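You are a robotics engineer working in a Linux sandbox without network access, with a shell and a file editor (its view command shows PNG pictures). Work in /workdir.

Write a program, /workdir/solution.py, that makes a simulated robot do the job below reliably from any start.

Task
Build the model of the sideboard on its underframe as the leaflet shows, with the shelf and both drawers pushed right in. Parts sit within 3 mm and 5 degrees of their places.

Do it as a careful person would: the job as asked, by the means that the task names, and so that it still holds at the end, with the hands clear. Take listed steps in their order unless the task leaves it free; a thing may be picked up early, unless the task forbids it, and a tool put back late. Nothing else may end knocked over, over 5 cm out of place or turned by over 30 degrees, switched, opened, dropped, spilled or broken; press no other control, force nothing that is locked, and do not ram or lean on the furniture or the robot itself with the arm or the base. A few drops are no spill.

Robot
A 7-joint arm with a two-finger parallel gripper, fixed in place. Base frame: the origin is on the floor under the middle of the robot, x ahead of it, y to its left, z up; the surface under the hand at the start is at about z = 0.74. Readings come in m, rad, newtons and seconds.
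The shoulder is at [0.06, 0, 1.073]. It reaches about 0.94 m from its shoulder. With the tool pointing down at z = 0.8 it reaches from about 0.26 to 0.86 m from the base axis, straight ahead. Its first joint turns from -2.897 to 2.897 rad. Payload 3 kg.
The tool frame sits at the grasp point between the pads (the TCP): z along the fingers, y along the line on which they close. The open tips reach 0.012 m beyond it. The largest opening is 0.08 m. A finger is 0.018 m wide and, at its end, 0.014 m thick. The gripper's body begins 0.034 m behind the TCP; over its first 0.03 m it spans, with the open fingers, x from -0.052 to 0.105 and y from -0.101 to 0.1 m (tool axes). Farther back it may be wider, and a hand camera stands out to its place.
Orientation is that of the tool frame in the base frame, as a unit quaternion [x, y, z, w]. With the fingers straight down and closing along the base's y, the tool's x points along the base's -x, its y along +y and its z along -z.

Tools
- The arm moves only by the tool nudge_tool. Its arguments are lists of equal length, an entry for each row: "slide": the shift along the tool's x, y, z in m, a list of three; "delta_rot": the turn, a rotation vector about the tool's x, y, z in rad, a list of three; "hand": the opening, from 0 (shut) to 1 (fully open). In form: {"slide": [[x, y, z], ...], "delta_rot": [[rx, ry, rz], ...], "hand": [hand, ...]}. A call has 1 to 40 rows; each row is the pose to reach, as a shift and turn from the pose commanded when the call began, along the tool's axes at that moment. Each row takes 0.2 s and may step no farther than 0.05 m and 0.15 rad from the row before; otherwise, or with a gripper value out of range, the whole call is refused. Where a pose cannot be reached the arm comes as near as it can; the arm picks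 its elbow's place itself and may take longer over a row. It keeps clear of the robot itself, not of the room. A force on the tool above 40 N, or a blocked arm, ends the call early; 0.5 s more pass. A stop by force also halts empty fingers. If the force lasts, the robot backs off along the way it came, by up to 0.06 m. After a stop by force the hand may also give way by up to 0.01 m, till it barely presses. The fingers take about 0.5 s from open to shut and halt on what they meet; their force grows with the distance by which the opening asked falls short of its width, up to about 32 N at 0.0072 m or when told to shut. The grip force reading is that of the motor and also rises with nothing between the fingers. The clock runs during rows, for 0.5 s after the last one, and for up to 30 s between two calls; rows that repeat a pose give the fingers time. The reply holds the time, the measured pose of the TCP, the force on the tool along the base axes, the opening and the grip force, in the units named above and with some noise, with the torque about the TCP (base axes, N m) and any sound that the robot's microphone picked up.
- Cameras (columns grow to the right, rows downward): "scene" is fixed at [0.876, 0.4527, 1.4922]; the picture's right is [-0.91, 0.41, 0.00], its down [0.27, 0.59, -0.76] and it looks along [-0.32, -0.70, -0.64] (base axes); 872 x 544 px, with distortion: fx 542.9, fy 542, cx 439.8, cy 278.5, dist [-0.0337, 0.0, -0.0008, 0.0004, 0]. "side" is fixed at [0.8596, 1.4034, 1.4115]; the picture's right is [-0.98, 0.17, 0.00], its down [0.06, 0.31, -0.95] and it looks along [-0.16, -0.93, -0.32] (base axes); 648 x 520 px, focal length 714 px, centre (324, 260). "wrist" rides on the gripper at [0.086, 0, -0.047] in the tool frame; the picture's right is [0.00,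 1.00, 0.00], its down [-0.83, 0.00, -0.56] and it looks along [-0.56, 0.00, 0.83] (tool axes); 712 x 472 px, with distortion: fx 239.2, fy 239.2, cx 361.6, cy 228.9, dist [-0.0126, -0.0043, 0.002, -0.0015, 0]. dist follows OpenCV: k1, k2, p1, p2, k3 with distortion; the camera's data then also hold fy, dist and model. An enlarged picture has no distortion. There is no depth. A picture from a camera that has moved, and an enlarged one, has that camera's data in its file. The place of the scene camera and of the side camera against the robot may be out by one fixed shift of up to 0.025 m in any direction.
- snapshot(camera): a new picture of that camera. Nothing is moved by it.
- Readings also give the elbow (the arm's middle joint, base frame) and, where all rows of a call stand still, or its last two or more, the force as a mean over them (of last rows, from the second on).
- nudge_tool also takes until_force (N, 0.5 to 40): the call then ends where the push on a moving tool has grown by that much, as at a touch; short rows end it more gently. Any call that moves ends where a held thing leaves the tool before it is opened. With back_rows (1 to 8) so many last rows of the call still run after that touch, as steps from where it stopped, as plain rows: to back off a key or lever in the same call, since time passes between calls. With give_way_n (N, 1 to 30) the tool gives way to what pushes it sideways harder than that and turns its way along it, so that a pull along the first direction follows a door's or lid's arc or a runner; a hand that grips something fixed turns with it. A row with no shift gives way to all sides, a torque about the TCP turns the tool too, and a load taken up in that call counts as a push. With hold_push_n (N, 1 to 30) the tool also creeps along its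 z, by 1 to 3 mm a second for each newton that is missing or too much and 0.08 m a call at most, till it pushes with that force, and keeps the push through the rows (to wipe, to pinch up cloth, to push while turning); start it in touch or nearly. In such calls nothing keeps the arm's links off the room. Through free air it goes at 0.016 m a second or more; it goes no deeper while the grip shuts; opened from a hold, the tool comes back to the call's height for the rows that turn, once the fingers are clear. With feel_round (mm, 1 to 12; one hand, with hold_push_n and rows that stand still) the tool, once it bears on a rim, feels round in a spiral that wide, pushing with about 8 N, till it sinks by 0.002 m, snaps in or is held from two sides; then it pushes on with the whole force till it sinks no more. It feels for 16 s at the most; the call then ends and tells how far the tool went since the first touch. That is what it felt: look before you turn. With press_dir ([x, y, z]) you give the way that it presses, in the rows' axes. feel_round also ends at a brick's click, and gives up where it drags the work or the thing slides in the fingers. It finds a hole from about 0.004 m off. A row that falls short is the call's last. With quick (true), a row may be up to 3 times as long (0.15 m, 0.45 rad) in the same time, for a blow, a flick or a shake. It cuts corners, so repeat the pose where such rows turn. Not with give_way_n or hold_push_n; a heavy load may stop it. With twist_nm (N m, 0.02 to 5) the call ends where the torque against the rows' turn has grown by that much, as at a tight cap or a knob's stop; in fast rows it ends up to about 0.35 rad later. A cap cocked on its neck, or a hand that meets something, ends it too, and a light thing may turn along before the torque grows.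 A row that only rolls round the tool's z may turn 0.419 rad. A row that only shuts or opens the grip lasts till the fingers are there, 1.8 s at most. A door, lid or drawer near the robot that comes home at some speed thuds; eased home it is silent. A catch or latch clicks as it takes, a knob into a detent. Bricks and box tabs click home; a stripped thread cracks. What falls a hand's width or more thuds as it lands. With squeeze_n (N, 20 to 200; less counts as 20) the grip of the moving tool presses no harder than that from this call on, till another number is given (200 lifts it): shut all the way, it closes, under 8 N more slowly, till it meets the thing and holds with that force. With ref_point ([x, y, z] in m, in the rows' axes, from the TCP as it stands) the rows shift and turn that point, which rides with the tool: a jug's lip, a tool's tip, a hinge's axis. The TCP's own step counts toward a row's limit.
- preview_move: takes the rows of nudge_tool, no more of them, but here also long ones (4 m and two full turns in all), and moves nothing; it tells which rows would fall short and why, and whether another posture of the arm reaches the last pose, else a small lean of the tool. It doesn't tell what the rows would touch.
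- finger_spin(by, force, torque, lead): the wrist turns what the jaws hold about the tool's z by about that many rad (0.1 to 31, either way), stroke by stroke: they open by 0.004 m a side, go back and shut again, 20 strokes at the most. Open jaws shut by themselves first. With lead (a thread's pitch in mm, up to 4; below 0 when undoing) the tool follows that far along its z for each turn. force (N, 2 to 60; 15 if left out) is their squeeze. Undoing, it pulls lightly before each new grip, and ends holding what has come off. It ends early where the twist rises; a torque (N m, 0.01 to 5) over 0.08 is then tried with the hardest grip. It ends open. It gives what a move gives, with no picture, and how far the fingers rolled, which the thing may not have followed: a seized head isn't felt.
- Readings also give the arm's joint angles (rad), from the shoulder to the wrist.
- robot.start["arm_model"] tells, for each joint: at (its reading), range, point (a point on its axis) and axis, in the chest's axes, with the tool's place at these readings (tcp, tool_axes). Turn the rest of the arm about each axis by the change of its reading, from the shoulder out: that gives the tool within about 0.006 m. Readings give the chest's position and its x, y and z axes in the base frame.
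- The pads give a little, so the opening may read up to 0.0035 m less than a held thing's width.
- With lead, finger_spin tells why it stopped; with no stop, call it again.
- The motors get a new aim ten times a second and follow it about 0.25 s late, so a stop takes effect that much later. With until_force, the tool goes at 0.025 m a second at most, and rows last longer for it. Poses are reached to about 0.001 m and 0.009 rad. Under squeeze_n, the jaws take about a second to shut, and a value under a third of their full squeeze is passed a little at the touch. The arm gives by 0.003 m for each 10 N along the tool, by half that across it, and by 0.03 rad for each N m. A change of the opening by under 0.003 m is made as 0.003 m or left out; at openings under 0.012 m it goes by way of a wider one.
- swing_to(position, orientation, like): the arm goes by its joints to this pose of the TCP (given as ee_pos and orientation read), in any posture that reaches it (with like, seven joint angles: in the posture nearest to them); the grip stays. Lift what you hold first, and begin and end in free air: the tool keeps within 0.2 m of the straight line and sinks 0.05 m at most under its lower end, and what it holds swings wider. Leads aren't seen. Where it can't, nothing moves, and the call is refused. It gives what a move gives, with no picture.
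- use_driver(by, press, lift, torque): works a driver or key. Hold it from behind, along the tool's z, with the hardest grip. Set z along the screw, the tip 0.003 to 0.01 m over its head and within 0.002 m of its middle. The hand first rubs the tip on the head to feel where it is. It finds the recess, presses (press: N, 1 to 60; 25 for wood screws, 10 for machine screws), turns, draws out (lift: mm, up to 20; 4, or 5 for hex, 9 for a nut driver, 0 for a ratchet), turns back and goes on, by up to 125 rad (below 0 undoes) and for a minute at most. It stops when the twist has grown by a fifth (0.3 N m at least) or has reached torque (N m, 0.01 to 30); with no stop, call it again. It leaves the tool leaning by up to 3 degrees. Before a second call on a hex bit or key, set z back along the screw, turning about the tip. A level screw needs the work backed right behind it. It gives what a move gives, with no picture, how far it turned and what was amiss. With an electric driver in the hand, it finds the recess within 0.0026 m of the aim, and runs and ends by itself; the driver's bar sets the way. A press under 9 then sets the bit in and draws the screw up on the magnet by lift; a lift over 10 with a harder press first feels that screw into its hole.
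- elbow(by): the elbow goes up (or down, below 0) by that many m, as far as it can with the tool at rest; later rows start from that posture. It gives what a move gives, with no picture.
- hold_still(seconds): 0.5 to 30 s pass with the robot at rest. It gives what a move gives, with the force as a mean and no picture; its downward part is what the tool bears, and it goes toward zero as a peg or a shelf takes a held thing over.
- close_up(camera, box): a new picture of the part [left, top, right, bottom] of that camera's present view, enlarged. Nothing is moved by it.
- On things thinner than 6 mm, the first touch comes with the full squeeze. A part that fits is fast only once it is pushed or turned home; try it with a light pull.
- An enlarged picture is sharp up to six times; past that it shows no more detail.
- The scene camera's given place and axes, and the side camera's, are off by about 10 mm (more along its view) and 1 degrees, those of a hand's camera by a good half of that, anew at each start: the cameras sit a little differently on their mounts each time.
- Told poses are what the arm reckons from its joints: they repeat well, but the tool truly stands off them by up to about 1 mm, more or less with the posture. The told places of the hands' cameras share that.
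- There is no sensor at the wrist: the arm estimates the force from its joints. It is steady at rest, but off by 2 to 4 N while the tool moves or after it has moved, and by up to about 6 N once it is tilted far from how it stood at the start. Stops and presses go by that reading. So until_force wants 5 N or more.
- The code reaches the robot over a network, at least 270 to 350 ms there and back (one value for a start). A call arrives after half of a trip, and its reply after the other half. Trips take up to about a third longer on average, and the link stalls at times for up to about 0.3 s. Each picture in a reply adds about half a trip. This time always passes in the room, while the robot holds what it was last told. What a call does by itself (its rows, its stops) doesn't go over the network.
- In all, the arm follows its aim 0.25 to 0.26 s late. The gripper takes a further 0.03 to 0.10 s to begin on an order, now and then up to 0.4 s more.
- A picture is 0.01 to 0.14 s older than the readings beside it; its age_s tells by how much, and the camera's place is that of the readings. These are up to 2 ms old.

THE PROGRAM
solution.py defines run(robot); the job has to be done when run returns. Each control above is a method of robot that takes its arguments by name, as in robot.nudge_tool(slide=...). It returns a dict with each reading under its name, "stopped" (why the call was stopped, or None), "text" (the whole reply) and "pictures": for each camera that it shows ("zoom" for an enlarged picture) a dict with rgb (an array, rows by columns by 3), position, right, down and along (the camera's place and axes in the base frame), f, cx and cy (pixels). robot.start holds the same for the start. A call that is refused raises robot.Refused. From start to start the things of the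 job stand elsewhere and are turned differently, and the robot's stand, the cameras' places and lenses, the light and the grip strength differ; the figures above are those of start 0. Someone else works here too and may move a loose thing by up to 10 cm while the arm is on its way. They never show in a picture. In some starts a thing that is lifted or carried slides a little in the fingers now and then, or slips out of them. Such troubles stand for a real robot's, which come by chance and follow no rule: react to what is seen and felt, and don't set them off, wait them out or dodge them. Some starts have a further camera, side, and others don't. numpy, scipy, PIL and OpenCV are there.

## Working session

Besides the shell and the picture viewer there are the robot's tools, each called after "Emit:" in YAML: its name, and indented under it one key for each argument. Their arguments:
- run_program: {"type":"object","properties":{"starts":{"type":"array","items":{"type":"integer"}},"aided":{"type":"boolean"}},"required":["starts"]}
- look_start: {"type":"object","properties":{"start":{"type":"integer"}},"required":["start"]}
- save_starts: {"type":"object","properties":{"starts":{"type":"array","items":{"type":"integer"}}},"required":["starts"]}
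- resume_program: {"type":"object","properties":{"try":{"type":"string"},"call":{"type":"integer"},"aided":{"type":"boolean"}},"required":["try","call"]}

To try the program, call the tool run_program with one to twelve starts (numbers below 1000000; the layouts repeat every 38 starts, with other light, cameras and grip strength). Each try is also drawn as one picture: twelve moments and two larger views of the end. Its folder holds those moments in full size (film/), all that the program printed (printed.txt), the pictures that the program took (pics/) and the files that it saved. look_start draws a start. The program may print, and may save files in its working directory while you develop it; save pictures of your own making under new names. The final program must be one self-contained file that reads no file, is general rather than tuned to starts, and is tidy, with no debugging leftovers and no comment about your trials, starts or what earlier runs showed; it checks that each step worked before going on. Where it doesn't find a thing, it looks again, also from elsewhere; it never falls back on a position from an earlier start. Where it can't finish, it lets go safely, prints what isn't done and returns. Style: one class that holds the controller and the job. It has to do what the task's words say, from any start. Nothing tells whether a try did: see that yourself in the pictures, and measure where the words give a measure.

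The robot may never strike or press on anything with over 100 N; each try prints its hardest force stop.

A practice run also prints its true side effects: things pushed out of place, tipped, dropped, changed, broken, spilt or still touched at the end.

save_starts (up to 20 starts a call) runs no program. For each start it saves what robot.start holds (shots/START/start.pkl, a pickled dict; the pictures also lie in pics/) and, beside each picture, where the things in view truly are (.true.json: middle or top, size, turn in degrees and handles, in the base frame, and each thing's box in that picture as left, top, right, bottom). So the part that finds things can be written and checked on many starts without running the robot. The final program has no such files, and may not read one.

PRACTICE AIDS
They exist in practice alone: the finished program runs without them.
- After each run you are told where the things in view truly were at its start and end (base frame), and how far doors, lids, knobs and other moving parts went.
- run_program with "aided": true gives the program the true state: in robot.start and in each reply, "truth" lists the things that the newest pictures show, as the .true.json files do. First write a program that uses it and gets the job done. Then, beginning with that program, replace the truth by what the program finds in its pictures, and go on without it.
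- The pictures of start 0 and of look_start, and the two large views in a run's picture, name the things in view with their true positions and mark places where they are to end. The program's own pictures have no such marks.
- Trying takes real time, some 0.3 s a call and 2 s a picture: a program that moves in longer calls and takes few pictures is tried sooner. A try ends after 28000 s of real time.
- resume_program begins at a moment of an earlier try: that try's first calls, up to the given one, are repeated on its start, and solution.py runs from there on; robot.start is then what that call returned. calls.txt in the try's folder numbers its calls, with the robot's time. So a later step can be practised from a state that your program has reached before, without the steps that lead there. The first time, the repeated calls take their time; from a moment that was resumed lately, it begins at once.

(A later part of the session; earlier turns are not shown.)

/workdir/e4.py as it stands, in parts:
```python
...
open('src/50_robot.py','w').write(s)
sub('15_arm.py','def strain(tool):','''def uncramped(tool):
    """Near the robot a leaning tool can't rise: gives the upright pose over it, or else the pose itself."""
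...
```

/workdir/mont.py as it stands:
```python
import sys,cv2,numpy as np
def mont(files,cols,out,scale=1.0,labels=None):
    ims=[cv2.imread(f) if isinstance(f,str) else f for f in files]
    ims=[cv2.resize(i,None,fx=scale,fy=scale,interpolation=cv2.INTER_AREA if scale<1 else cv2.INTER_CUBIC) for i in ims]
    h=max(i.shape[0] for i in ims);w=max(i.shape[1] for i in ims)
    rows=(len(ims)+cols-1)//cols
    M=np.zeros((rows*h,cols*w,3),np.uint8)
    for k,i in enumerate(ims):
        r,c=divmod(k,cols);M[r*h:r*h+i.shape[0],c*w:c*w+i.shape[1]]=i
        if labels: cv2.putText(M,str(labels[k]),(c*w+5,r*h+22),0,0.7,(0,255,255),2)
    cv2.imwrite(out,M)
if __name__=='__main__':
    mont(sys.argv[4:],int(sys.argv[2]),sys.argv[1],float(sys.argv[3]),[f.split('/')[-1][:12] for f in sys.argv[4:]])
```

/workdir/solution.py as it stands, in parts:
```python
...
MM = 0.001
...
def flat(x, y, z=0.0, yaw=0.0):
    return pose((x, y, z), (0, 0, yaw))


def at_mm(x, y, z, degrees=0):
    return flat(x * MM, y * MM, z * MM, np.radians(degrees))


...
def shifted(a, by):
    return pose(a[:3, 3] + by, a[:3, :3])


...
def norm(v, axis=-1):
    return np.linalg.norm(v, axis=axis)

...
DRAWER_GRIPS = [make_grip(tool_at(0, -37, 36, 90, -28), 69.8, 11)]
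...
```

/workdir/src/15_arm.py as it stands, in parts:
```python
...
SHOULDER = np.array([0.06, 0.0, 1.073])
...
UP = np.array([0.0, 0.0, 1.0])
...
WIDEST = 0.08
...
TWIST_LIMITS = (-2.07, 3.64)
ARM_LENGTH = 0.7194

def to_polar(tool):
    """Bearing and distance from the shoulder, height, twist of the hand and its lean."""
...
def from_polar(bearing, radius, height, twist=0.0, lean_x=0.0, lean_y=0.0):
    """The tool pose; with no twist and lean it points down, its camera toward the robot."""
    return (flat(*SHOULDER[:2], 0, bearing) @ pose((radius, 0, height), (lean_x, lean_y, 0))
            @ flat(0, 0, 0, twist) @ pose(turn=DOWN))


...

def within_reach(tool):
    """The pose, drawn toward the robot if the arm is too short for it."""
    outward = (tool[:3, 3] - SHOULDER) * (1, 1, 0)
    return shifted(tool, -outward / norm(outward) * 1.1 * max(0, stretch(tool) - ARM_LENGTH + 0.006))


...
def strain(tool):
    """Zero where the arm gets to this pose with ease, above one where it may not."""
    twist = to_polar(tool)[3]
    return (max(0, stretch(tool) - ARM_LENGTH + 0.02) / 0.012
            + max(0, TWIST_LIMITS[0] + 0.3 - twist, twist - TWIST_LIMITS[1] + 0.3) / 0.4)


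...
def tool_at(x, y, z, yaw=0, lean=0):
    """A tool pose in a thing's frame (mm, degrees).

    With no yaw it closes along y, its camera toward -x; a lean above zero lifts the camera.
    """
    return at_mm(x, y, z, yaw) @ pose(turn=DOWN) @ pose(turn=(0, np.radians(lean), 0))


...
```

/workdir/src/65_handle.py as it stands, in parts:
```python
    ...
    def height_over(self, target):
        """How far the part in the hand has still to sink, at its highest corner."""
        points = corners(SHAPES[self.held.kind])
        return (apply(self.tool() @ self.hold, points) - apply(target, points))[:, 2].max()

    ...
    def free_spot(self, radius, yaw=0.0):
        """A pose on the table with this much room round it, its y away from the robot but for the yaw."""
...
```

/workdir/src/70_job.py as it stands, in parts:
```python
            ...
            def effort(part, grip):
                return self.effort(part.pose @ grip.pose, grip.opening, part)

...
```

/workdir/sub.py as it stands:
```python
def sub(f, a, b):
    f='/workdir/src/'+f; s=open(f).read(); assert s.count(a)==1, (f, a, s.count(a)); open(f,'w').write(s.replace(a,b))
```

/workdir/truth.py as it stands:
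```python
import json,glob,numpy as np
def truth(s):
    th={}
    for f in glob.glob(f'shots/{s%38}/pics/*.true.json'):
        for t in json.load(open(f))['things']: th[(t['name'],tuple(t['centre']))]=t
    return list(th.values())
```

```bash
cd /workdir; cat src/50_robot.py src/60_handle.py
```

```text
# ---------------------------------------------------------------- the job

LYING = np.array([5 * MM, 5 * MM, 0.3 * MM, 0.002, 0.002, 0.1])
TAPS = [(0, 0)] + [(radius * MM * np.cos(angle), radius * MM * np.sin(angle))
                   for radius, count in ((1.3, 4), (2.2, 8)) for angle in np.arange(count) * 2 * np.pi / count]
ROBOT_COLUMN = (EYE, np.array([box((-150, 170), 280, (0, 1200))]))


class Stuck(Exception):
    """The job can't go on."""


class Lost(Exception):
    """The part is no longer in the fingers."""


class Sideboard:
    """Drives the arm and builds the model."""

    def __init__(self, robot):
        self.robot = robot
        self.reply = robot.start
        self.offset = np.zeros(3)
        self.offsets = []
        self.aim = self.tool()
        self.aim_doubt = 1.0
        self.opening = WIDEST
        self.correction = EYE
        self.lens = make_view(robot.start["pictures"]["wrist"], WIDEST, EYE)
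        self.table = TABLE_HEIGHT
        self.things = []
        self.model = None
        self.held = None
        self.hold = EYE
        self.grip = None
        self.ground = None
        self.done = 0

    # ------------------------------------------------------------ moving

    def tool(self):
        """The measured pose of the tool, in the frame in which the wrist camera is told."""
        return pose(self.reply["ee_pos"] + self.offset, Rotation.from_quat(self.reply["orientation"]).as_matrix())

    def send(self, rows, free=True, **options):
        """Go through these poses; tells whether the arm got to the last one.

        Rows count from the commanded pose, which is never told, so it is reckoned along and
        drawn toward the readings whenever the tool stands free.
        """
        while rows:
            steps = list(itertools.takewhile(lambda step: norm(rotvec(step)) < 2.9, (inv(self.aim) @ row for row in rows[:ROWS])))
            self.reply = self.robot.nudge_tool(slide=[step[:3, 3].tolist() for step in steps],
                                               delta_rot=[rotvec(step).tolist() for step in steps],
                                               hand=[self.opening / WIDEST] * len(steps), **options)
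            self.aim, rows = rows[len(steps) - 1], rows[len(steps):]
            miss = inv(self.aim) @ self.tool()
            if self.held and not self.opening and self.reply["gripper_width"] < self.grip.width / 3:
                self.aim, self.aim_doubt = self.tool(), 1.0
                log('LOST', self.reply['text'][-600:].replace('\n', ' / '), self.reply['stopped'])  #DEV
                raise Lost
            if self.reply["stopped"] or norm(miss[:3, 3]) > 0.012 or norm(rotvec(miss)) > 0.06:
                self.aim, self.aim_doubt = self.tool(), 1.0
                return False
            if free:
                way = max(norm(step[:3, 3]) for step in steps)
                shift_doubt = self.aim_doubt * (1 + (way / 0.08) ** 2)
                self.aim = self.aim @ pose(miss[:3, 3] * shift_doubt / (1 + shift_doubt),
                                           rotvec(miss) * self.aim_doubt / (1 + self.aim_doubt))
                self.aim_doubt = self.aim_doubt / (1 + self.aim_doubt) + 0.002
        return True

    def line(self, goal, step=0.02, rest=1, **options):
        return self.send(rows_between(self.aim, goal, step) + [goal] * rest, **options)

    def set_hand(self, opening, **options):
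        self.opening = float(np.clip(opening, 0, WIDEST))
        self.send([self.aim], free=False, **options)

    def moving_solids(self, tools):
        """The hand at each of these tool poses, and the part in it with room to slide down."""
        boxes = hand_boxes(max(self.opening, self.reply["gripper_width"]))
        solids = [(tool, boxes) for tool in tools]
        if self.held:
            solids += [(shifted(tool @ self.hold, -UP * 0.015), SHAPES[self.held.kind].hull[None]) for tool in tools]
        return solids

    def stands(self, thing, without=()):
        return not any(thing is other for other in (self.held, *without))

    def solids(self, *without):
        """All that stands on the table."""
        return [solid for thing in self.things if self.stands(thing, without) for solid in placed(SHAPES[thing.kind], thing.pose)]

    def obstacles(self, *without):
        return self.solids(*without) + [ROBOT_COLUMN, (flat(0, 0, self.table), np.array([box(3000, 3000, (-100, 0))]))]

    def unwind(self):
        """Swing the arm, high over the table, back into the posture with its elbow on top."""
        log('NOTE unwind', self.reply['joint angles'])  #DEV
        bearing, _, _, twist = to_polar(self.aim)[:4]
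        self.send(self.route(from_polar(bearing, 0.48, 1.08, twist)))
        if self.aim[2, 3] < 1.0:
            self.reply = self.robot.elbow(by=0.3)
            self.send(self.route(from_polar(bearing, 0.55, 1.08)))
        if self.aim[2, 3] < 1.0:
            raise Stuck("the arm can't rise")
        goal = from_polar(bearing, 0.4, 1.1)
        self.reply = self.robot.swing_to(position=(goal[:3, 3] - self.offset).tolist(), like=[bearing, -0.45, 0, 2.5, 0, 1.05, 0],
                                         orientation=Rotation.from_matrix(goal[:3, :3]).as_quat().tolist())
        self.aim, self.aim_doubt = self.tool(), 1.0

    def travel(self, goal):
        """Go to a pose in free air, from a better posture if the arm has wound itself up."""
        if abs(self.reply["joint angles"][2]) > 1.1 and not self.held and norm(goal[:3, 3] - self.aim[:3, 3]) > 0.1:
            self.unwind()
        if not self.send(self.route(goal)):
            self.unwind()
            if not self.send(self.route(goal)) and norm(goal[:3, 3] - self.aim[:3, 3]) > 0.04:
                raise Stuck("the arm doesn't get to where it has to be")

    def route(self, goal):
        """Rows that go up, round the robot clear of all things, and down to the goal."""
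        way = norm(goal[:3, 3] - self.aim[:3, 3])
        if way < 0.03 and norm(rotvec(inv(goal) @ self.aim)) < 0.3:
            return rows_between(self.aim, goal) + [goal]
        first, last = uncramped(self.aim), uncramped(goal)
        start, end = to_polar(first), to_polar(last)
        obstacles = self.obstacles()
        if way > 0.15:
            obstacles.append((flat(0, 0, self.table), np.array([box(3000, 3000, (0, 70))])))
        best = None
        for height, radius in itertools.product(start[2] + np.array([0, 0.02, 0.04, 0.07, 0.1, 0.13, 0.16, 0.2, 0.25, 0.32]), (None, 0.5, 0.42)):
            stops = [np.r_[p[0], r or p[1], height, p[3:]] for p, r in ((start, None), (start, radius), (end, radius), (end, None))]
            across = [within_reach(row) for a, b in zip(stops, stops[1:]) if np.any(a != b) for row in rows_around(a, b)]
            room = clearance(self.moving_solids(across or [goal]), obstacles)
            if best is None or room > best[0] + 2 * MM:
                best = room, within_reach(from_polar(*stops[0])), across
            if room > 0.015:
                break
        _, raised, across = best
        rows = [self.aim]
        for stop in (first, raised, *across, last, goal):
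            if norm((stop - rows[-1]).ravel()) > 1e-4:
                rows += rows_between(rows[-1], stop, ROW_SHIFT + MM, ROW_TURN + 0.005) + [stop] * (stop is raised)
        return rows[1:] + [goal]

    # ------------------------------------------------------------ seeing

    def look(self, points=None):
        """A view from the wrist, enlarged to these points if any are given."""
        reply = None
        if points is not None:
            view = self.lens
            view.pose = self.tool() @ CAMERA_MOUNT @ self.correction
            size = np.array(view.image.shape[1::-1])
            pixels = project(view, points)
            pixels = pixels[in_picture(view, pixels)]
            if len(pixels):
                low, high = pixels.min(0), pixels.max(0)
                half = size / 2 * np.clip(((high - low + 30) / size).max(), 0.17, 1)
                middle = np.clip((low + high) / 2, half, size - half)
                if half[0] < 0.42 * size[0]:
                    reply = self.robot.close_up(camera="wrist", box=np.r_[middle - half, middle + half].astype(int).tolist())
        reply = reply or self.robot.snapshot(camera="wrist")
        view = make_view(next(iter(reply["pictures"].values())), self.reply["gripper_width"], self.correction)
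        self.offsets.append(view.tool[:3, 3] - self.reply["ee_pos"])
        change = np.median(self.offsets[-9:], 0) - self.offset
        self.offset, self.aim = self.offset + change, shifted(self.aim, change)
        if self.held:
            view.hand += placed(SHAPES[self.held.kind], view.tool @ self.hold)
        return view

    def add(self, kind, where, base=None, seat=None):
        self.things.append(SimpleNamespace(kind=kind, pose=where, home=where, eased=None, base=base, seat=seat))
        return self.things[-1]

    def all_of(self, kind):
        return [thing for thing in self.things if thing.kind == kind]

    def members(self, base):
        return [thing for thing in self.things if thing.base is base]

    def whole(self, base):
        """The shape of a thing with all that sits in it."""
        return join([(SHAPES[base.kind], EYE)] + [(SHAPES[part.kind], inv(base.pose) @ part.pose) for part in self.members(base)])

    def shift_whole(self, base, where):
        for part in self.members(base):
            part.pose = where @ inv(base.pose) @ part.pose
        base.pose = where

    def find(self, views, shape, levels, middle, reach, without=(), two_ways=True, base=None):
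        """Places on the table for a shape, clear of the known things and of each other, the best first."""
        base = flat(0, 0, self.table) if base is None else base
        others = self.solids(*without)
        taken = [(thing.pose, SHAPES[thing.kind].hull[None]) for thing in self.things if self.stands(thing, without)] + [ROBOT_COLUMN]
        fits, seen = [], []
        for guess in likely_poses(views, shape, base, self.table + np.array(levels) * MM, middle, reach, np.pi if two_ways else 2 * np.pi):
            if clearance([(guess, shape.hull[None])], taken) > -8 * MM:
                guess = search_pose(views, shape, guess, others, (5 * MM, 5 * MM, 0, 0, 0, 0.04), 4)
                fits += [fit_pose(views, shape, guess @ turn, others, LYING) for turn in (EYE, HALF_TURN)[:1 + two_ways]]
        for fit in sorted(fits, key=lambda fit: -fit.support):
            if fit.count > 40 and clearance([(fit.pose, shape.hull[None])], taken) > -8 * MM:
                seen.append(fit)
                taken.append((fit.pose, shape.hull[None]))
        return seen

    def survey(self):
        """Look over the table, learn how the camera sits, and find the kit."""
        scene = self.robot.start["pictures"]["scene"]
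        spot = scene["position"] + scene["along"] * (self.table - scene["position"][2]) / scene["along"][2]
        bearing = np.arctan2(*(spot - SHOULDER)[1::-1])
        middle = from_polar(bearing, 0.45, self.table)[:3, 3]
        side = 1 if to_polar(self.aim)[0] > bearing else -1
        self.line(shifted(self.aim, UP * (1.1 - self.aim[2, 3])), 0.04, 0)
        tours = ([(0.65 * side, 0.38, 1.08), (0.55 * side, 0.54, 1.1, 0.9 * side), (0.1 * side, 0.52, 1.08, 1.7), (0, 0.42, 1.1, 3.0, 0, -0.3),
                  (0, 0.36, 1.04), (-0.1 * side, 0.52, 1.08, -1.5), (-0.55 * side, 0.54, 1.1, -0.9 * side), (-0.65 * side, 0.38, 1.08)],
                 [(-side, 0.5, 1.06, 0.8), (-0.3 * side, 0.45, 1.03, 0.5), (0.3 * side, 0.45, 1.03, -0.5), (side, 0.5, 1.06, -0.8)])
        views = []
        for tour in tours:
            for turn, *rest in tour:
                self.travel(from_polar(bearing + turn, *rest))
                views.append(self.look())
            self.correction, self.table, marks = calibrate(views, middle)
            if marks > 60 and self.find_kit(views, middle):
                return
        raise Stuck("the kit was not found on the table")

    def find_kit(self, views, middle):
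        self.things = []
        for kind, number, least in (("bottom board", 2, 0.7), ("top board", 2, 0.7), ("underframe", 1, 0.65), ("upright rack", 1, 0.55),
                                    ("panel rack", 1, 0.55), ("drawer", 2, 0.62), ("leaflet", 1, 0.6)):
            contents = RACK_CONTENTS.get(kind, [])
            shape = join([(SHAPES[kind], EYE)] + [(SHAPES[name], in_slot(k)) for k, name in enumerate(contents)])
            fits = self.find(views, shape, LEVELS[kind], middle, 0.65, two_ways=kind not in ("upright rack", "leaflet"))[:number]
            if len(fits) < number or fits[-1].support < least:
                return False
            for fit in fits:
                if kind == "underframe" and fit.pose[:3, 1] @ (fit.pose[:3, 3] - SHOULDER) < 0:
                    fit.pose = fit.pose @ HALF_TURN
                base = self.add(kind, fit.pose)
                if kind == "drawer":
                    self.tell_front(views, base)
                for k, name in enumerate(contents):
                    self.add(name, fit.pose @ in_slot(k), base, in_slot(k))
        self.model = self.all_of("underframe")[0]
        feet = np.vstack([apply(thing.pose, corners(SHAPES[thing.kind]))[:, :2] for thing in self.things if thing.kind != "leaflet"])
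        self.ground = cv2.convexHull(feet.astype(np.float32))
        return True

    def tell_front(self, views, drawer):
        """Turn what is known of a drawer so that its dark wall is its front."""
        rims = np.array([[(x, y, 39) for x in range(-24, 25, 4)] for y in (-37.5, 37.5)]) * MM
        front, back = brightness(views, apply(drawer.pose, rims), self.solids(drawer))
        log('     front %.2f' % (front / back))  #DEV
        if front > back:
            drawer.pose = drawer.pose @ HALF_TURN

    def measure(self, views, thing, spread, search=None, whole=False, expected=None):
        """Fit a thing, or the thing with all that sits in it, to the views; nothing is changed by it."""
        shape = self.whole(thing) if whole else SHAPES[thing.kind]
        others = self.solids(thing, *(self.members(thing) if whole else ()))
        where = thing.pose if search is None else search_pose(views, shape, thing.pose, others, search)
        return fit_pose(views, shape, where, others, spread, thing.pose if expected is None else expected)

    def locate(self, view, base):
        """Bring a thing on the table, with all that sits in it, up to date from this view."""
        level = flat(*base.pose[:2, 3], self.table, yaw_of(base.pose))
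        fit = self.measure([view], base, LYING, (4 * MM, 4 * MM, 0, 0, 0, 0.025), True, level)
        if fit.count < 40 or fit.support < 0.55:
            return False
        self.shift_whole(base, fit.pose)
        return True

    def seek(self, base):
        """Look round for a thing that is no longer where it stood."""
        shape, members = self.whole(base), self.members(base)
        levels = (36, 47) if base is self.model else LEVELS[base.kind]
        bearing, radius = to_polar(base.pose)[:2]
        views = []
        for reach, tour in ((0.14, ((-0.12, -0.06, 0.5), (0.12, -0.06, -0.5))), (0.3, ((0.25, 0.0, -1.0), (0, -0.18, 0), (-0.25, 0.0, 1.0)))):
            for sideways, outward, twist in tour:
                near = np.clip(radius + outward, 0.3, 0.72)
                self.travel(from_polar(bearing + sideways / near, near, self.table + 0.29, twist))
                views.append(self.look())
            fits = self.find(views, shape, levels, base.pose[:3, 3], reach, [base] + members, False, base.pose)
            if fits and fits[0].support > 0.6:
                turned = fit_pose(views, shape, fits[0].pose @ HALF_TURN, self.solids(base, *members), LYING)
                for fit in (fits[0], turned):
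                    fit.support += 0.03 * fit.pose[:3, 0] @ base.pose[:3, 0]
                self.shift_whole(base, max(fits[0], turned, key=lambda fit: fit.support).pose)
                if base.kind == "drawer":
                    self.tell_front(views, base)
                return
        raise Stuck(f"the {base.kind} was not found again")

    def measure_hold(self, view):
        """See how the part sits in the fingers: it may have slid along the pads and turned about their axis."""
        shape = SHAPES[self.held.kind]
        in_hand = join([(shape, self.hold)])
        in_hand.weight *= 1 + 4 * np.abs(in_hand.along[:, 1])
        bare = SimpleNamespace(**{**vars(view), "hand": view.hand[:1]})
        others = self.solids()
        fit = fit_pose([bare], in_hand, view.tool, others, np.array([0.2 * MM, 0.5 * MM, 0.2 * MM, 0.0015, 0.002, 0.0015]))
        least = fit.support + 0.1
        log('     kept %.2f w%.0f %s' % (fit.support, fit.worth, pv(inv(view.tool) @ fit.pose)))  #DEV
        slides = [pose(-view.tool[2, :3] * (1, 0, 1) * sink * MM, (0, turn, 0)) for sink in (0, 8, 16, 24) for turn in (0, -0.14, 0.14)]
        for slide in slides[:1 if fit.support > 0.78 else None]:
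            slid = view.tool @ slide
            for share in (1, 0.4):
                slid = search_pose([bare], in_hand, slid, others, np.array([5 * MM, 0, 5 * MM, 0, 0.08, 0]) * share, 7)
            slid = fit_pose([bare], in_hand, slid, others, np.array([2 * MM, 0.3 * MM, 2 * MM, 0.0015, 0.03, 0.0015]))
            if slid.support > least and slid.worth > 1.1 * fit.worth:
                fit = slid
        self.hold = inv(view.tool) @ fit.pose @ self.hold
        view.hand = bare.hand + placed(shape, view.tool @ self.hold)
        return fit
```

```bash
cd /workdir; cat src/65_handle.py
```

```text
    # ------------------------------------------------------------ handling

    def effort(self, tool, opening, *without):
        """Near zero where the arm gets to this pose with ease and the hand has room, above one where not."""
        room = clearance([(tool, hand_boxes(opening))], self.obstacles(*without)[:-1])
        return (max(strain(tool), strain(shifted(tool, UP * 0.07))) + 0.03 * abs(to_polar(tool)[3])
                + max(0, 4 * MM - room) / (4 * MM) + 0.1 * max(0, 0.02 - room) / 0.02)

    def take(self, part, grip):
        """Look at a part from above its grip, close on it and lift it; tells whether that worked."""
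        base = part.base or part
        self.opening = grip.opening
        self.travel(within_reach(shifted(part.pose @ grip.pose, UP * 0.07)))
        view = self.look(apply(base.pose, SHAPES[base.kind].points) if base is not part else None)
        if not self.locate(view, base):
            self.seek(base)
            return False
        if base is not part:
            part.pose = self.measure([view], part, np.array([0.3 * MM, 2 * MM, 0.2 * MM, 0.002, 0.004, 0.004])).pose
        goal = part.pose @ grip.pose
        depth = apply(part.pose, corners(SHAPES[part.kind]))[:, 2].max() - goal[2, 3] + 0.015
        self.line(shifted(goal, UP * (depth + 4 * MM)))
        if self.line(goal, 4 * MM, until_force=9):
            self.set_hand(0)
            if abs(self.reply["gripper_width"] - grip.width + 1.5 * MM) < 2.6 * MM:
                off = inv(self.tool()) @ goal
                self.hold = pose(off[:3, 3] * (1, 0, 1), rotvec(off) * (0, 1, 0)) @ inv(grip.pose)
                self.held, self.grip, part.base = part, grip, None
                self.line(shifted(self.aim, UP * 0.05), 0.012)
                self.measure_hold(self.look())
                return True
            self.set_hand(grip.opening)
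        self.line(shifted(self.aim, UP * 0.05))
        return False

    def has_slid(self):
        """Is the part in the hand far from where it was gripped?"""
        return apart(SHAPES[self.held.kind], self.hold, inv(self.grip.pose)) > 8 * MM

    def carrying(self, where):
        """The tool pose that puts the part in the hand at this pose."""
        return where @ inv(self.hold)

    def sight(self, base, seat, aside):
        """From beside the seat, see both the part in the hand and the thing that is to take it."""
        for _ in range(3):
            self.travel(self.carrying(base.pose @ shifted(seat, aside)))
            view = self.look()
            self.measure_hold(view)
            if self.locate(view, base):
                return
            self.seek(base)
        raise Stuck(f"the {base.kind} can't be made out")

    def steady(self, goal):
        """Go to the goal, and turn off it and back till the tool's attitude is right for the part in it."""
        self.line(goal)
        levers = apply(self.hold, corners(SHAPES[self.held.kind]))
        for _ in range(4):
            error = rotvec(inv(goal) @ self.tool())
            if norm(np.cross(error, levers)).max() < 0.65 * MM:
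                break
            self.send([goal @ pose(turn=-error / norm(error) * 0.012)] + [goal] * 2)

    def height_over(self, target):
        """How far the part in the hand has still to sink, at its highest corner."""
        points = corners(SHAPES[self.held.kind])
        return (apply(self.tool() @ self.hold, points) - apply(target, points))[:, 2].max()

    def enter(self, target, rim):
        """Tap round till the part is past a rim of its seat; gives where the seat proved to be."""
        def over(spot, height):
            return self.carrying(shifted(spot, UP * (rim + height)))

        if not self.line(over(target, 3 * MM), 8 * MM, 0, until_force=9):
            return None
        self.steady(over(target, 2.5 * MM))
        for x, y in TAPS:
            spot = target @ flat(x, y)
            lift = [over(spot, 2 * MM)] * 3 if x or y else []
            self.send(lift + [over(spot, height * MM) for height in (0.5, -1.5, -3, -3)], free=False)
            log('     TAP %s rim %.1f at %.1f %.1f left %.1f' % (self.held.kind, rim / MM, x / MM, y / MM, (self.height_over(target) - rim) / MM))  #DEV
            if self.height_over(target) < rim - 1.4 * MM:
                return spot
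        return None

    def lower(self, base, seat, rims, aside, rest=0.0):
        """Lower the part in the hand into its seat and let go; tells whether it went in.

        rims are the heights (mm) over the seat at which it has to find its way, rest where it is let go.
        """
        part, rest = self.held, (rest + 0.3) * MM
        for _ in range(3):
            self.sight(base, seat, np.add(aside, (0, 0, rims[0] + 28)) * MM)
            target = base.pose @ seat
            self.line(self.carrying(shifted(target, UP * (rims[0] + 25) * MM)), 0.025, 0)
            for rim in rims:
                target = self.enter(target, rim * MM)
                if target is None:
                    break
            else:
                self.line(self.carrying(shifted(target, UP * rest)), 2 * MM, free=False, until_force=8)
                if "board" in part.kind:
                    self.measure_hold(self.look())
                log('     LEFT %.1f' % ((self.height_over(target) - rest) / MM))  #DEV
                if self.height_over(target) < rest + 1.6 * MM:
                    self.let_go(base, seat)
                    return True
            self.line(shifted(self.aim, UP * (rims[0] * MM + 0.02 - self.height_over(base.pose @ seat))), 0.01, free=False)
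        return False

    def let_go(self, base=None, seat=None, away=UP * 0.07):
        part = self.held
        part.pose, part.base, part.seat = self.tool() @ self.hold, base, seat
        self.held = None
        if base is self.model and part.kind in PANELS:
            self.cage()
        self.set_hand(self.grip.opening)
        self.line(within_reach(shifted(self.aim, away)), 0.015)

    def cage(self):
        """Keep the fingers close beside a panel, without holding it, till it stands at rest."""
        self.set_hand(8.5 * MM)
        self.send([self.aim] * 4, free=False)

    def sits_well(self, part, spread, search):
        """Look at a part that was let go and tell whether it is in its seat."""
        view = self.look()
        part.pose = part.base.pose @ part.seat
        self.locate(view, part.base)
        fit = self.measure([view], part, np.array(spread) * MM, np.array(search) * MM)
        off = apart(SHAPES[part.kind], fit.pose, part.pose)
        log('     SITS %s off %.1f sup %.2f' % (part.kind, off / MM, fit.support))  #DEV
        if off > 2.2 * MM:
            part.pose = fit.pose
        return fit.support > 0.5 and off <= 2.2 * MM

    def free_spot(self, radius, yaw=0.0):
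        """A pose on the table with this much room round it, its y away from the robot but for the yaw."""
        obstacles = self.obstacles()[:-1]
        spots = [flat(*from_polar(bearing, distance, 0)[:2, 3], self.table, bearing - np.pi / 2 + yaw)
                 for bearing in to_polar(self.model.pose)[0] + np.arange(-1, 1.01, 0.08) for distance in np.arange(0.4, 0.65, 0.03)]

        def merit(spot):
            inside = cv2.pointPolygonTest(self.ground, tuple(spot[:2, 3]), True)
            room = clearance([(spot, np.array([box(1, 1, (0, 200))]))], obstacles, 0.2)
            return min(inside + 0.03, room, radius + 0.04) - 0.02 * norm(spot[:3, 3] - self.aim[:3, 3])
        return max(spots, key=merit)

    def set_down(self):
        """Put the part in the hand away: a plate into the nearest free slot of its rack, anything else on the table."""
        part = self.held
        racks = [rack for kind, contents in RACK_CONTENTS.items() if part.kind in contents for rack in self.all_of(kind)]
        if racks:
            rack = racks[0]
            seats = [in_slot(k) @ turn for k in range(6) for turn in (EYE, HALF_TURN)
                     if all(abs(other.seat[0, 3] - in_slot(k)[0, 3]) > 0.01 for other in self.members(rack))]
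            seat = min(seats, key=lambda seat: self.effort(self.carrying(rack.pose @ seat), self.grip.opening) + 8 * seat[0, 3])
            if not self.lower(rack, seat, (22,), (0, 0, 0)):
                raise Stuck(f"the {part.kind} doesn't go into its rack")
            part.pose = rack.pose @ seat
            return
        spot = self.free_spot(0.12) if part.kind == "drawer" else part.home
        self.travel(self.carrying(shifted(spot, UP * 0.04)))
        self.measure_hold(self.look())
        self.line(self.carrying(shifted(spot, UP * 0.3 * MM)), 4 * MM, free=False, until_force=7)
        self.let_go()
        part.pose = spot

    def bring_near(self, part):
        """Move a part that can't be gripped as its seat asks to a place where it can."""
        grips = DRAWER_SHIFT_GRIPS if part.kind == "drawer" else edge_grips(part.kind) if part.base else board_grips(9)
        grip = min(grips, key=lambda grip: self.effort(part.pose @ grip.pose, grip.opening, part) + 0.5 * (1 + grip.pose[2, 2]))
        if self.take(part, grip):
            self.set_down()
            part.eased = part.pose
```

```bash
cd /workdir; cat src/70_job.py src/90_dev.py x/full.py
```

```text
    # ------------------------------------------------------------ the steps of the leaflet

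    def mount(self, kind, seats, grips, put_in, prepare=None):
        """Fetch a part of this kind and put it into one of the seats, anew if it doesn't sit well."""
        parts = [part for part in self.all_of(kind) if part.base is not self.model]
        for _ in range(10):
            def effort(part, grip):
                return self.effort(part.pose @ grip.pose, grip.opening, part)

            part, seat, grip = min(itertools.product(parts, seats, grips), key=lambda option: (
                effort(*option[::2]) + to_polar(option[0].pose)[1] + strain(self.model.pose @ option[1] @ option[2].pose)
                + 0.05 * abs(to_polar(self.model.pose @ option[1] @ option[2].pose)[3])))
            parts = [part]
            log('MOUNT', kind, 'effort %.2f' % effort(part, grip), 'polar', to_polar(part.pose @ grip.pose))  #DEV
            misplaced = part.base is self.model
            try:
                if effort(part, grip) > 1.2 and not misplaced and part.pose is not part.eased:
                    self.bring_near(part)
                    continue
                if prepare and not misplaced:
                    prepare()
                if self.take(part, grip) and not (misplaced or self.has_slid()) and put_in(part, seat):
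                    return
                if self.held:
                    self.set_down()
            except Lost:
                self.recover(part)
        raise Stuck(f"a {kind} could not be put in")

    def recover(self, part):
        self.held = None  #DEV
        self.ck('lost'); self.look(); self.robot.snapshot(camera="scene"); self.ext(self.aim[:3, 3] * (1, 1, 0) + UP * self.table, 0.3)  #DEV
        raise Stuck(f"the {part.kind} slipped out of the fingers")

    def fit_board(self, kind, y):
        """The second board of a pair is let go early, since the first is in the fingers' way."""
        top, second = kind == "top board", y < 0
        seats = [at_mm(0, y, 133, yaw) for yaw in (0, 180)] if top else [at_mm(0, y, 36, 180 * second)]
        depth = 4.5 if second else 9

        def put_in(part, seat):
            return (self.lower(self.model, seat, (10.5 if top else 8,), (0, -95 - y, 0), depth + 0.3 if second else 0)
                    and self.sits_well(part, (0.5, 0.5, 2, 10, 10, 4), (0, 0, 6, 0, 40, 0)))
        self.mount(kind, seats, board_grips(depth, 17 if top and not second else 0), put_in, (lambda: self.right_panels(y)) if top else None)

    def fit_upright(self, kind, x, yaws):
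        def put_in(part, seat):
            return (self.lower(self.model, seat, (10.5,), (-11 if x > 0 else 11, 0, 0))
                    and self.sits_well(part, (0.5, 0.5, 1, 5, 15, 10), (0, 0, 0, 0, 80, 0)))
        self.mount(kind, [at_mm(x, 0, 36.5, yaw) for yaw in yaws], face_grips(kind), put_in)

    def fit_panel(self, kind, x, y, yaws):
        def stands(part):
            return self.sits_well(part, (0.5, 0.7, 1, 5, 15, 6), (0, 0, 0, 0, 130, 0))

        def put_in(part, seat):
            if not self.lower(self.model, seat, (92, 6), (0, -np.sign(y) * 11, 0)):
                return False
            if stands(part):
                return True
            self.stand_up(part)
            return stands(part)
        self.mount(kind, [at_mm(x, y, 41, yaw) for yaw in yaws], face_grips(kind), put_in)

    def stand_up(self, panel):
        """Bring a panel that leans in its groove upright between the fingers."""
        log('NOTE stand up', panel.kind, pv(inv(self.model.pose @ panel.seat) @ panel.pose))  #DEV
        grip = min((panel.seat @ tool_at(0, 0, 90, yaw) for yaw in (90, -90)), key=lambda grip: abs(to_polar(self.model.pose @ grip)[3] - 0.5))
        self.opening = 0.034
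        self.travel(shifted(self.model.pose @ grip, UP * 0.06))
        self.locate(self.look(), self.model)
        self.line(shifted(self.model.pose @ grip, UP * 0.025))
        if self.line(self.model.pose @ grip, 4 * MM, until_force=6):
            for opening in (0.028, 0.022, 0.016):
                self.set_hand(opening)
            self.cage()
            self.set_hand(0.014)
        self.line(shifted(self.aim, UP * 0.06), 0.015)

    def right_panels(self, y):
        """See to it that the panels on this side of the model stand straight, as the top board's groove asks."""
        panels = [part for part in self.members(self.model) if part.kind in PANELS and part.seat[1, 3] * y > 0]
        for _ in range(4):
            self.travel(within_reach(self.model.pose @ tool_at(0, 1.7 * y + 20, 250, 90)))
            view = self.look()
            for part in panels:
                part.pose = self.model.pose @ part.seat
            if not self.locate(view, self.model):
                self.seek(self.model)
                continue
            fits = [self.measure([view], part, np.array([0.5, 0.7, 1, 5, 15, 6]) * MM, (0, 0, 0, 0, 0.13, 0)) for part in panels]
            leaning = [part for part, fit in zip(panels, fits) if apart(SHAPES[part.kind], fit.pose, part.pose) > 2.5 * MM]
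            log('NOTE panels', ' '.join('%.1f/%.2f' % (apart(SHAPES[part.kind], fit.pose, part.pose) / MM, fit.support) for part, fit in zip(panels, fits)))  #DEV
            if not leaning:
                return
            for part in leaning:
                self.stand_up(part)
        raise Stuck("the panels don't stand straight")

    def level_shelf(self):
        """Rest the shelf's far edge on the table and sink the hand, so that the shelf swings up in the fingers."""
        spot = self.free_spot(0.11) @ at_mm(0, 30, 0)
        pivot, hand = (inv(self.hold) @ SHELF_PIVOT)[:3, 3], (spot @ tool_at(0, 0, 0, 90))[:3, :3]

        def shelf_at(slope):
            return spot @ pose(turn=(-slope, 0, 0)) @ at_mm(0, 0, 2.5) @ SHELF_LEVEL

        slopes = np.linspace(np.arcsin(-self.hold[2, 2]), np.radians(17), 16)
        rows = [pose(apply(shelf_at(slope), pivot), hand) @ inv(SHELF_PIVOT) for slope in slopes]
        self.travel(shifted(rows[0], UP * 0.03))
        self.line(shifted(rows[0], UP * 2 * MM), 5 * MM, until_force=8)
        self.send(rows + rows[-1:], free=False)
        self.hold = inv(self.tool()) @ shelf_at(slopes[-1])
        self.line(shifted(self.aim, UP * 0.05), 0.012)
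        self.measure_hold(self.look())

    def shove(self, view, point):
        """How far the model has been pushed back or tipped at this point of it."""
        fit = self.measure([view], self.model, np.array([1 * MM, 4 * MM, 1 * MM, 0.03, 0.002, 0.02]), (0, 5 * MM, 0, 0.04, 0, 0), whole=True)
        return apply(inv(self.model.pose) @ fit.pose, point)[1] - point[1]

    def slide_in(self, seat, slack):
        """Slide the part in the hand into its bay, slack mm over its seat, as far as the hand can go, and let go."""
        def before(way):
            return self.carrying(self.model.pose @ shifted(seat, (0.7 * aside, -way, 0.7 * up + slack * MM)))

        self.sight(self.model, seat, (0, -BAY_DEPTH - 0.02, 0))
        for up, aside in TAPS[:9]:
            self.line(before(BAY_DEPTH + 7 * MM), 5 * MM)
            view = self.look()
            self.measure_hold(view)
            self.locate(view, self.model)
            self.steady(before(BAY_DEPTH + 3 * MM))
            self.line(before(BAY_DEPTH - 4 * MM), 2 * MM, free=False)
            view, hold = self.look(), self.hold
            self.measure_hold(view)
            shove = self.shove(view, seat[:3, 3] * (1, 0, 1) - (0, 0.045, 0))
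            log('     SLIDE at %.1f %.1f shove %.1f held %.1f' % (aside / MM, up / MM, shove / MM, apart(SHAPES[self.held.kind], hold, self.hold) / MM))  #DEV
            self.ext(apply(self.model.pose, seat[:3, 3] * (1, 0, 1) - (0, 0.045, 0)), 0.1)  #DEV
            if shove < 1.5 * MM and apart(SHAPES[self.held.kind], hold, self.hold) < 2 * MM:
                break
        else:
            self.line(before(BAY_DEPTH + 0.025), 5 * MM)
            return False
        others, fingers = self.solids(), hand_boxes(WIDEST)
        way = next((way for way in np.arange(20, 60) * MM if clearance([(before(way), fingers)], others) > 2 * MM), 0.06)
        log('     way %.1f' % (way / MM))  #DEV
        self.line(before(way), 4 * MM, free=False, until_force=10)
        self.shove(self.look(), seat[:3, 3]); self.ext(apply(self.model.pose, seat[:3, 3] * (1, 0, 1) - (0, 0.045, 0)), 0.12)  #DEV
        self.let_go(self.model, seat, self.model.pose[:3, :3] @ (0, -0.025, 0.025))
        return True

    def push_home(self, part, point, lean):
        """Push a part right in with the tips of the shut fingers at this point of it (mm), watching the model."""
        spot = apply(part.seat, np.array(point) * MM)
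        along = np.abs(part.seat[1, :3])

        def before(way):
            return self.model.pose @ flat(*spot - (0, way, 0)) @ tool_at(0, 0, 0, 90, -lean) @ at_mm(9, 0, -12)

        def way_left(about_way):
            self.line(shifted(before(about_way + 0.015), UP * 0.035))
            part.pose = self.model.pose @ shifted(part.seat, (0, -about_way, 0))
            view = self.look()
            if not self.locate(view, self.model):
                self.seek(self.model)
                return way_left(about_way)
            part.pose = self.measure([view], part, np.r_[0.5 * MM + 4 * MM * along, 0.01, 0.01, 0.01], np.r_[6 * MM * along, 0, 0, 0]).pose
            log('     WAY %s' % pv(inv(self.model.pose) @ part.pose @ inv(part.seat)))  #DEV
            return (part.seat - inv(self.model.pose) @ part.pose)[1, 3]

        self.opening = 0
        left = way_left((part.seat - inv(self.model.pose) @ part.pose)[1, 3])
        for beyond in (0.7, 1.5, 2.3, 2.3):
            self.line(before(left + 0.01))
            for way in np.linspace(left, -beyond * MM, 2 + int(abs(left) / (7 * MM)))[1:]:
                self.line(before(way), 2.5 * MM, free=False, until_force=12)
                part.pose = self.model.pose @ shifted(part.seat, (0, -way, 0))
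                if way > 0 and self.shove(self.look(), spot) > 2.5 * MM:
                    log('NOTE shoved at %.1f' % (way / MM))  #DEV
                    break
            self.ext(apply(self.model.pose, spot), 0.1)  #DEV
            self.line(before(way + 6 * MM), 2 * MM, 0, free=False)
            left = way_left(max(way, 0))
            if abs(left) < 1.4 * MM:
                part.pose = self.model.pose @ part.seat
                return True
        raise Stuck(f"the {part.kind} doesn't go right in")

    def fit_shelf(self):
        def put_in(part, seat):
            self.level_shelf()
            self.ck('shelf level')  #DEV
            return self.slide_in(seat, 0.3) and self.push_home(part, (0.7, 0, 80.5), 22)
        self.mount("shelf", [at_mm(BAYS[2], 36.15, 89.2) @ SHELF_LEVEL], SHELF_GRIPS, put_in)

    def fit_drawer(self, z, lean):
        def put_in(part, seat):
            return self.slide_in(seat, 0.7) and self.push_home(part, KNOB[:3, 3] / MM, lean)
        self.mount("drawer", [at_mm(BAYS[2], -3.85, z)], DRAWER_GRIPS, put_in)

    def steps(self):
        """The leaflet's steps in their order: a name, a method and its arguments."""
        sides = (("back", 22.5), ("front", -22.5))
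        return ([(f"{side} bottom board", self.fit_board, "bottom board", y) for side, y in sides]
                + [("grooved upright", self.fit_upright, "grooved upright", STATIONS[k], [yaw]) for k, yaw in ((2, 180), (3, 0))]
                + [("upright", self.fit_upright, "upright", STATIONS[k], (0, 180)) for k in (1, 0, 4)]
                + [("back panel", self.fit_panel, f"{size} panel", x, 38.65, (90, -90))
                   for size, x in zip(("wide", "narrow", "narrow", "wide"), BAYS)]
                + [("door", self.fit_panel, "door", x, -38.65, [90]) for x in BAYS[::3]]
                + [(f"{side} top board", self.fit_board, "top board", y) for side, y in sides]
                + [("shelf", self.fit_shelf), ("lower drawer", self.fit_drawer, 47, 33), ("upper drawer", self.fit_drawer, 91.9, 22)])

    def build(self):
        steps = self.steps()
        try:
            if self.model is None:  #DEV
                self.survey(); self.ck('surveyed')  #DEV
            while self.done < len(steps):
                name, method, *arguments = steps[self.done]
                log('STEP', self.done, name)  #DEV
                method(*arguments)
                self.done += 1
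                self.ck('done %d' % self.done)  #DEV
            print("The sideboard is built.")
        except (Stuck, self.robot.Refused) as trouble:
            print(f"Stopped: {trouble}. Not done: {', '.join(step[0] for step in steps[self.done:])}.")
import pickle, time, traceback, os
np.set_printoptions(suppress=True, precision=2, linewidth=200)
LOG = open('log.txt', 'w')
def log(*a):
    print(*a, file=LOG, flush=True)
def pv(a):
    return '[%s | %s]' % (' '.join('%.2f' % v for v in a[:3, 3] * 1e3), ' '.join('%.1f' % v for v in rotvec(a) * 1e3))
class Spy:
    def __init__(s, robot, n): s.r = robot; s.n = n; s.start = robot.start; s.Refused = robot.Refused
    def __getattr__(s, name):
        def call(**kw):
            r = getattr(s.r, name)(**kw); s.n += 1
            return r
        return call
def overlay(v, items, name):
    im = np.ascontiguousarray(v.image[..., ::-1].clip(0, 255).astype(np.uint8))
    for pts, col in items:
        for u in project(v, pts):
            if abs(u).max() < 1e4: cv2.circle(im, tuple((u * 16).astype(int)), 10, col, -1, cv2.LINE_AA, 4)
    cv2.imwrite(name, im, [cv2.IMWRITE_JPEG_QUALITY, 90])
_fit = fit_pose
def fit_pose(views, shape, where, others, spread, expected=None):
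    r = _fit(views, shape, where, others, spread, expected)
    if len(views) == 1 and r.count and hasattr(views[0], 'marks'):
        views[0].marks.append((apply(r.pose, shape.points[r.detail[0][0][1]]), [(0, 255, 0), (255, 0, 255), (0, 255, 255), (255, 255, 0)][len(views[0].marks) % 4]))
    return r
class Dev(Sideboard):
    last = None; resumed = False
    def flush(s):
        if s.last is not None and s.last.marks: overlay(s.last, s.last.marks, 'fit%04d.jpg' % s.last.n)
    def look(s, points=None):
        s.flush(); v = super().look(points); v.marks = []; v.n = s.robot.n; s.last = v
        log('%4d look f%.0f off %s' % (s.robot.n, v.fx, pv(inv(s.tool()) @ v.tool)))
        return v
    def send(s, rows, free=True, **o):
        g = rows[-1]; r = super().send(rows, free, **o); p = s.reply
        rel = pv(inv(s.model.pose) @ s.tool() @ s.hold) if s.held and norm((s.tool() - s.model.pose)[:2, 3]) < 0.25 else ''
        e = s.tool(); F = p.get('mean force', p['force'])
        log('%4d t%.0f send n%d %s err %s F%s q%s w%.1f %s %s' % (s.robot.n, p['time'], len(rows), o or '', pv(pose(e[:3, 3] - g[:3, 3], e[:3, :3] @ g[:3, :3].T)), list(F), ','.join('%.1f' % v for v in p['joint angles']), p['gripper_width'] * 1e3, rel, p['stopped'] or ('' if r else 'MISS')))
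        extra = [k for k in p if k not in KEYS]
        if extra: log('      ', {k: p[k] for k in extra})
        return r
    def measure(s, views, thing, *a, **k):
        r = super().measure(views, thing, *a, **k)
        log('     measure %s%s sup %.2f n%d d %s doubt %s' % (thing.kind, '+' if k.get('whole') or (len(a) > 2 and a[2]) else '', r.support, r.count, pv(inv(thing.pose) @ r.pose), r.doubt * 1e3))
        return r
    def measure_hold(s, view, *a, **k):
        h = s.hold; r = super().measure_hold(view, *a, **k)
        log('     hold sup %.2f w%d d(tool) %s doubt %s' % (r.support, r.worth, pv(s.hold @ inv(h)), r.doubt * 1e3))
        return r
    def ck(s, label=''):
        d = {k: v for k, v in vars(s).items() if k not in ('robot', 'last')}
        d['reply'] = {k: v for k, v in s.reply.items() if k != 'pictures'}
        d['lens'] = SimpleNamespace(**{**vars(s.lens), 'image': np.zeros((472, 712, 1), np.uint8)})
        pickle.dump(d, open('ck%04d.pkl' % s.robot.n, 'wb')); log('CK', s.robot.n, label, 'real %.0f' % (time.time() - T0))
    def ext(s, P, size, cam='scene'):
        pic = s.fixed.get(cam)
        if pic is None: return
        d = np.array(P) - pic['position']; z = d @ pic['along']; u = pic['f'] * d @ pic['right'] / z + pic['cx']; v = pic['f'] * d @ pic['down'] / z + pic['cy']; w = pic['f'] * size / z
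        try: s.robot.close_up(camera=cam, box=[int(max(0, u - w)), int(max(0, v - w * .62)), int(min(u + w, 2 * pic['cx'] - 20)), int(min(v + w * .62, 2 * pic['cy'] - 20))])
        except s.robot.Refused as e: log('ext refused', e)
KEYS = {'stops so far', 'stopped', 'text', 'time', 'ee_pos', 'orientation', 'force', 'torque', 'gripper_width', 'finger_force', 'joint angles', 'elbow', 'chest position', 'chest axes', 'pictures', 'mean force', 'truth', "joints allow a turn about the tool's z of"}
T0 = time.time()
def run(robot):
    if robot.start['time'] > 1:
        import glob
        cks = [(f, pickle.load(open(f, 'rb'))) for f in sorted(glob.glob('/workdir/runs/*/ck*.pkl'), reverse=True)]
        f, d = min(cks, key=lambda c: norm(np.subtract(c[1]['reply']['ee_pos'], robot.start['ee_pos'])) + 1e-4 * abs(c[1]['reply']['time'] - robot.start['time']))
        log('resumed', f)
        job = Dev.__new__(Dev); vars(job).update(d); job.robot = Spy(robot, int(f[-8:-4])); job.resumed = True
    else:
        job = Dev(Spy(robot, 0)); job.fixed = {k: {a: b for a, b in p.items() if a != 'rgb'} for k, p in robot.start['pictures'].items()}
    try:
        main(job)
    except Exception:
        log(traceback.format_exc()); print(traceback.format_exc()[-600:])
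    job.flush(); log('END real %.0f' % (time.time() - T0))
def main(s):
    s.build()
    s.ext(s.model.pose[:3,3]+[0,0,0.08],0.22)
```

```bash
cd /workdir; cat > /tmp/e.py <<'EOF'
from sub import sub
sub('15_arm.py', '''def within_reach(tool):''', '''def cramp(tool):
    """Zero where the wrist has room to bend back for this pose, above one where it may not."""
    _, radius, height, _, _, lean = to_polar(tool)
    wrist = complex(radius, height - SHOULDER[2]) - (0.088 - 0.207j) * np.exp(-1j * lean)
    fold = np.arccos(np.clip((FOREARM ** 2 + abs(wrist) ** 2 - UPPER_ARM ** 2) / (2 * FOREARM * abs(wrist)), -1, 1))
    return max(0, fold - np.angle(wrist) - lean - 1.75) / 0.15


def within_reach(tool):''')
sub('15_arm.py', '''ARM_LENGTH = 0.7194''', '''UPPER_ARM, FOREARM = 0.3266, 0.3928
ARM_LENGTH = UPPER_ARM + FOREARM''')
sub('65_handle.py', '''strain(shifted(tool, UP * 0.07))) + 0.03''', '''strain(shifted(tool, UP * 0.07)), cramp(tool)) + 0.03''')
sub('65_handle.py', '''if self.height_over(target) < rest + 1.6 * MM:''', '''if self.height_over(target) < rest + (1.6 if base is self.model else 8) * MM:''')
sub('65_handle.py', '''    def free_spot(self, radius, yaw=0.0):
        """A pose on the table with this much room round it, its y away from the robot but for the yaw."""
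        obstacles = self.obstacles()[:-1]
        spots = [flat(*from_polar(bearing, distance, 0)[:2, 3], self.table, bearing - np.pi / 2 + yaw)
                 for bearing in to_polar(self.model.pose)[0] + np.arange(-1, 1.01, 0.08) for distance in np.arange(0.4, 0.65, 0.03)]
''', '''    def free_spot(self, radius, tool):
        """A pose on the table, its y away from the robot, with this much room round it and for the tool's pose on it."""
        obstacles = self.obstacles()[:-1]
        spots = [flat(*from_polar(bearing, distance, 0)[:2, 3], self.table, bearing - np.pi / 2)
                 for bearing in to_polar(self.model.pose)[0] + np.arange(-1, 1.01, 0.08) for distance in np.arange(0.4, 0.72, 0.03)]
''')
sub('65_handle.py', '''            return min(inside + 0.03, room, radius + 0.04) - 0.02 * norm(spot[:3, 3] - self.aim[:3, 3])''',
'''            return (min(inside + 0.03, room, radius + 0.04) - 0.02 * norm(spot[:3, 3] - self.aim[:3, 3])
                    - 0.08 * self.effort(spot @ tool, WIDEST))''')
sub('65_handle.py', '''self.free_spot(0.12) if''', '''self.free_spot(0.12, DRAWER_GRIPS[0].pose) if''')
sub('70_job.py', '''self.free_spot(0.11) @ at_mm(0, 30, 0)''', '''self.free_spot(0.11, tool_at(0, -45, 28, 90)) @ at_mm(0, 30, 0)''')
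EOF
python3 /tmp/e.py; python3 build.py x/full.py; cat dev.py | head -30; cat > /tmp/t.py <<'EOF'
import sys; sys.path.insert(0,'/workdir')
import os; os.chdir('/tmp')
from solution import *
for r in (0.39,0.42,0.45,0.48,0.51,0.55):
    sp=flat(0.06+r+0.037,0,0.74,-np.pi/2)
    t=sp@DRAWER_GRIPS[0].pose
    print(r,to_polar(t),cramp(t), cramp(from_polar(0,r-0.1,0.75)))
EOF
python3 /tmp/t.py
```

```text
import pickle,sys,glob,time,json
exec(compile(''.join(open(f).read() for f in sorted(glob.glob('/workdir/src/[0-8]*.py'))),'src','exec'))
log=print
from mont import mont
from truth import truth
np.set_printoptions(suppress=True,precision=2,linewidth=200)
def surveys():
    return {int(f.split('start')[1].split('/')[0]):f for f in sorted(glob.glob('runs/00[89]*/survey.pkl'))}
def middle(s):
    sc=pickle.load(open(f'shots/{s%38}/start.pkl','rb'))['pictures']['scene']; q=sc['position']+sc['along']*(0.74-sc['position'][2])/sc['along'][2]
    return from_polar(np.arctan2(q[1],q[0]-.06),0.45,0)[:3,3]
def draw(v,items,scale=1,col=(0,255,0)):
    im=cv2.resize(v.image[...,::-1].clip(0,255).astype(np.uint8),None,fx=scale,fy=scale,interpolation=cv2.INTER_CUBIC)
    for sh,w,oth in items:
        for u in project(v,apply(w,sh.points[visible_edges(v,sh,w,oth)])):
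            cv2.circle(im,tuple((((u+0.5)*scale-0.5)*16).astype(int)),12,col,-1,cv2.LINE_AA,4)
    return im
def load_pics(run):
    out=[]
    for f in sorted(glob.glob(f'runs/{run}/pics/*.json')):
        if 'true' in f: continue
        d=json.load(open(f)); d['file']=f[:-5]+'.png'; out.append(d)
    return out
def get_pic(d):
    p={k:(np.array(v) if isinstance(v,list) else v) for k,v in d.items()}; p['rgb']=cv2.imread(d['file'])[...,::-1]; return p
def job_at(f):
    j=Sideboard.__new__(Sideboard); vars(j).update(pickle.load(open(f,'rb'))); return j
def pv(a):
    return '[%s | %s]' % (' '.join('%.2f' % v for v in a[:3, 3] * 1e3), ' '.join('%.1f' % v for v in rotvec(a) * 1e3))
0.39 [-0.    0.39  0.78  0.    0.   -0.49] 2.2236239572846435 0.0
0.42 [-0.    0.42  0.78  0.    0.   -0.49] 1.7214929046764915 0.0
0.45 [-0.    0.45  0.78  0.    0.   -0.49] 1.2526142752885314 0.0
0.48 [-0.    0.48  0.78  0.    0.   -0.49] 0.8075589037368063 0.0
0.51 [-0.    0.51  0.78  0.    0.   -0.49] 0.3789832001082886 0.0
0.55 [-0.    0.55  0.78  0.    0.   -0.49] 0.0 0.0
```

```bash
cd /workdir; cat > /tmp/t.py <<'EOF'
import sys; sys.path.insert(0,'/workdir')
from dev import *
L=pickle.load(open('layouts.pkl','rb')); print(type(L), len(L)); k=list(L)[0]; print(k, type(L[k])); print(L[k] if not hasattr(L[k],'things') else [t.kind for t in L[k].things])
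EOF
python3 /tmp/t.py | cut -c1-600 | head -20
```

```text
<class 'dict'> 38
0 <class 'tuple'>
(array([0.88, 0.45, 1.49]), array([[-0.66,  0.75,  0.  ,  0.46],
       [-0.75, -0.66,  0.  , -0.27],
       [ 0.  ,  0.  ,  1.  ,  0.74],
       [ 0.  ,  0.  ,  0.  ,  1.  ]]), array([[ 0.91,  0.41,  0.  ,  0.85],
       [-0.41,  0.91,  0.  , -0.08],
       [ 0.  ,  0.  ,  1.  ,  0.74],
       [ 0.  ,  0.  ,  0.  ,  1.  ]]))
```

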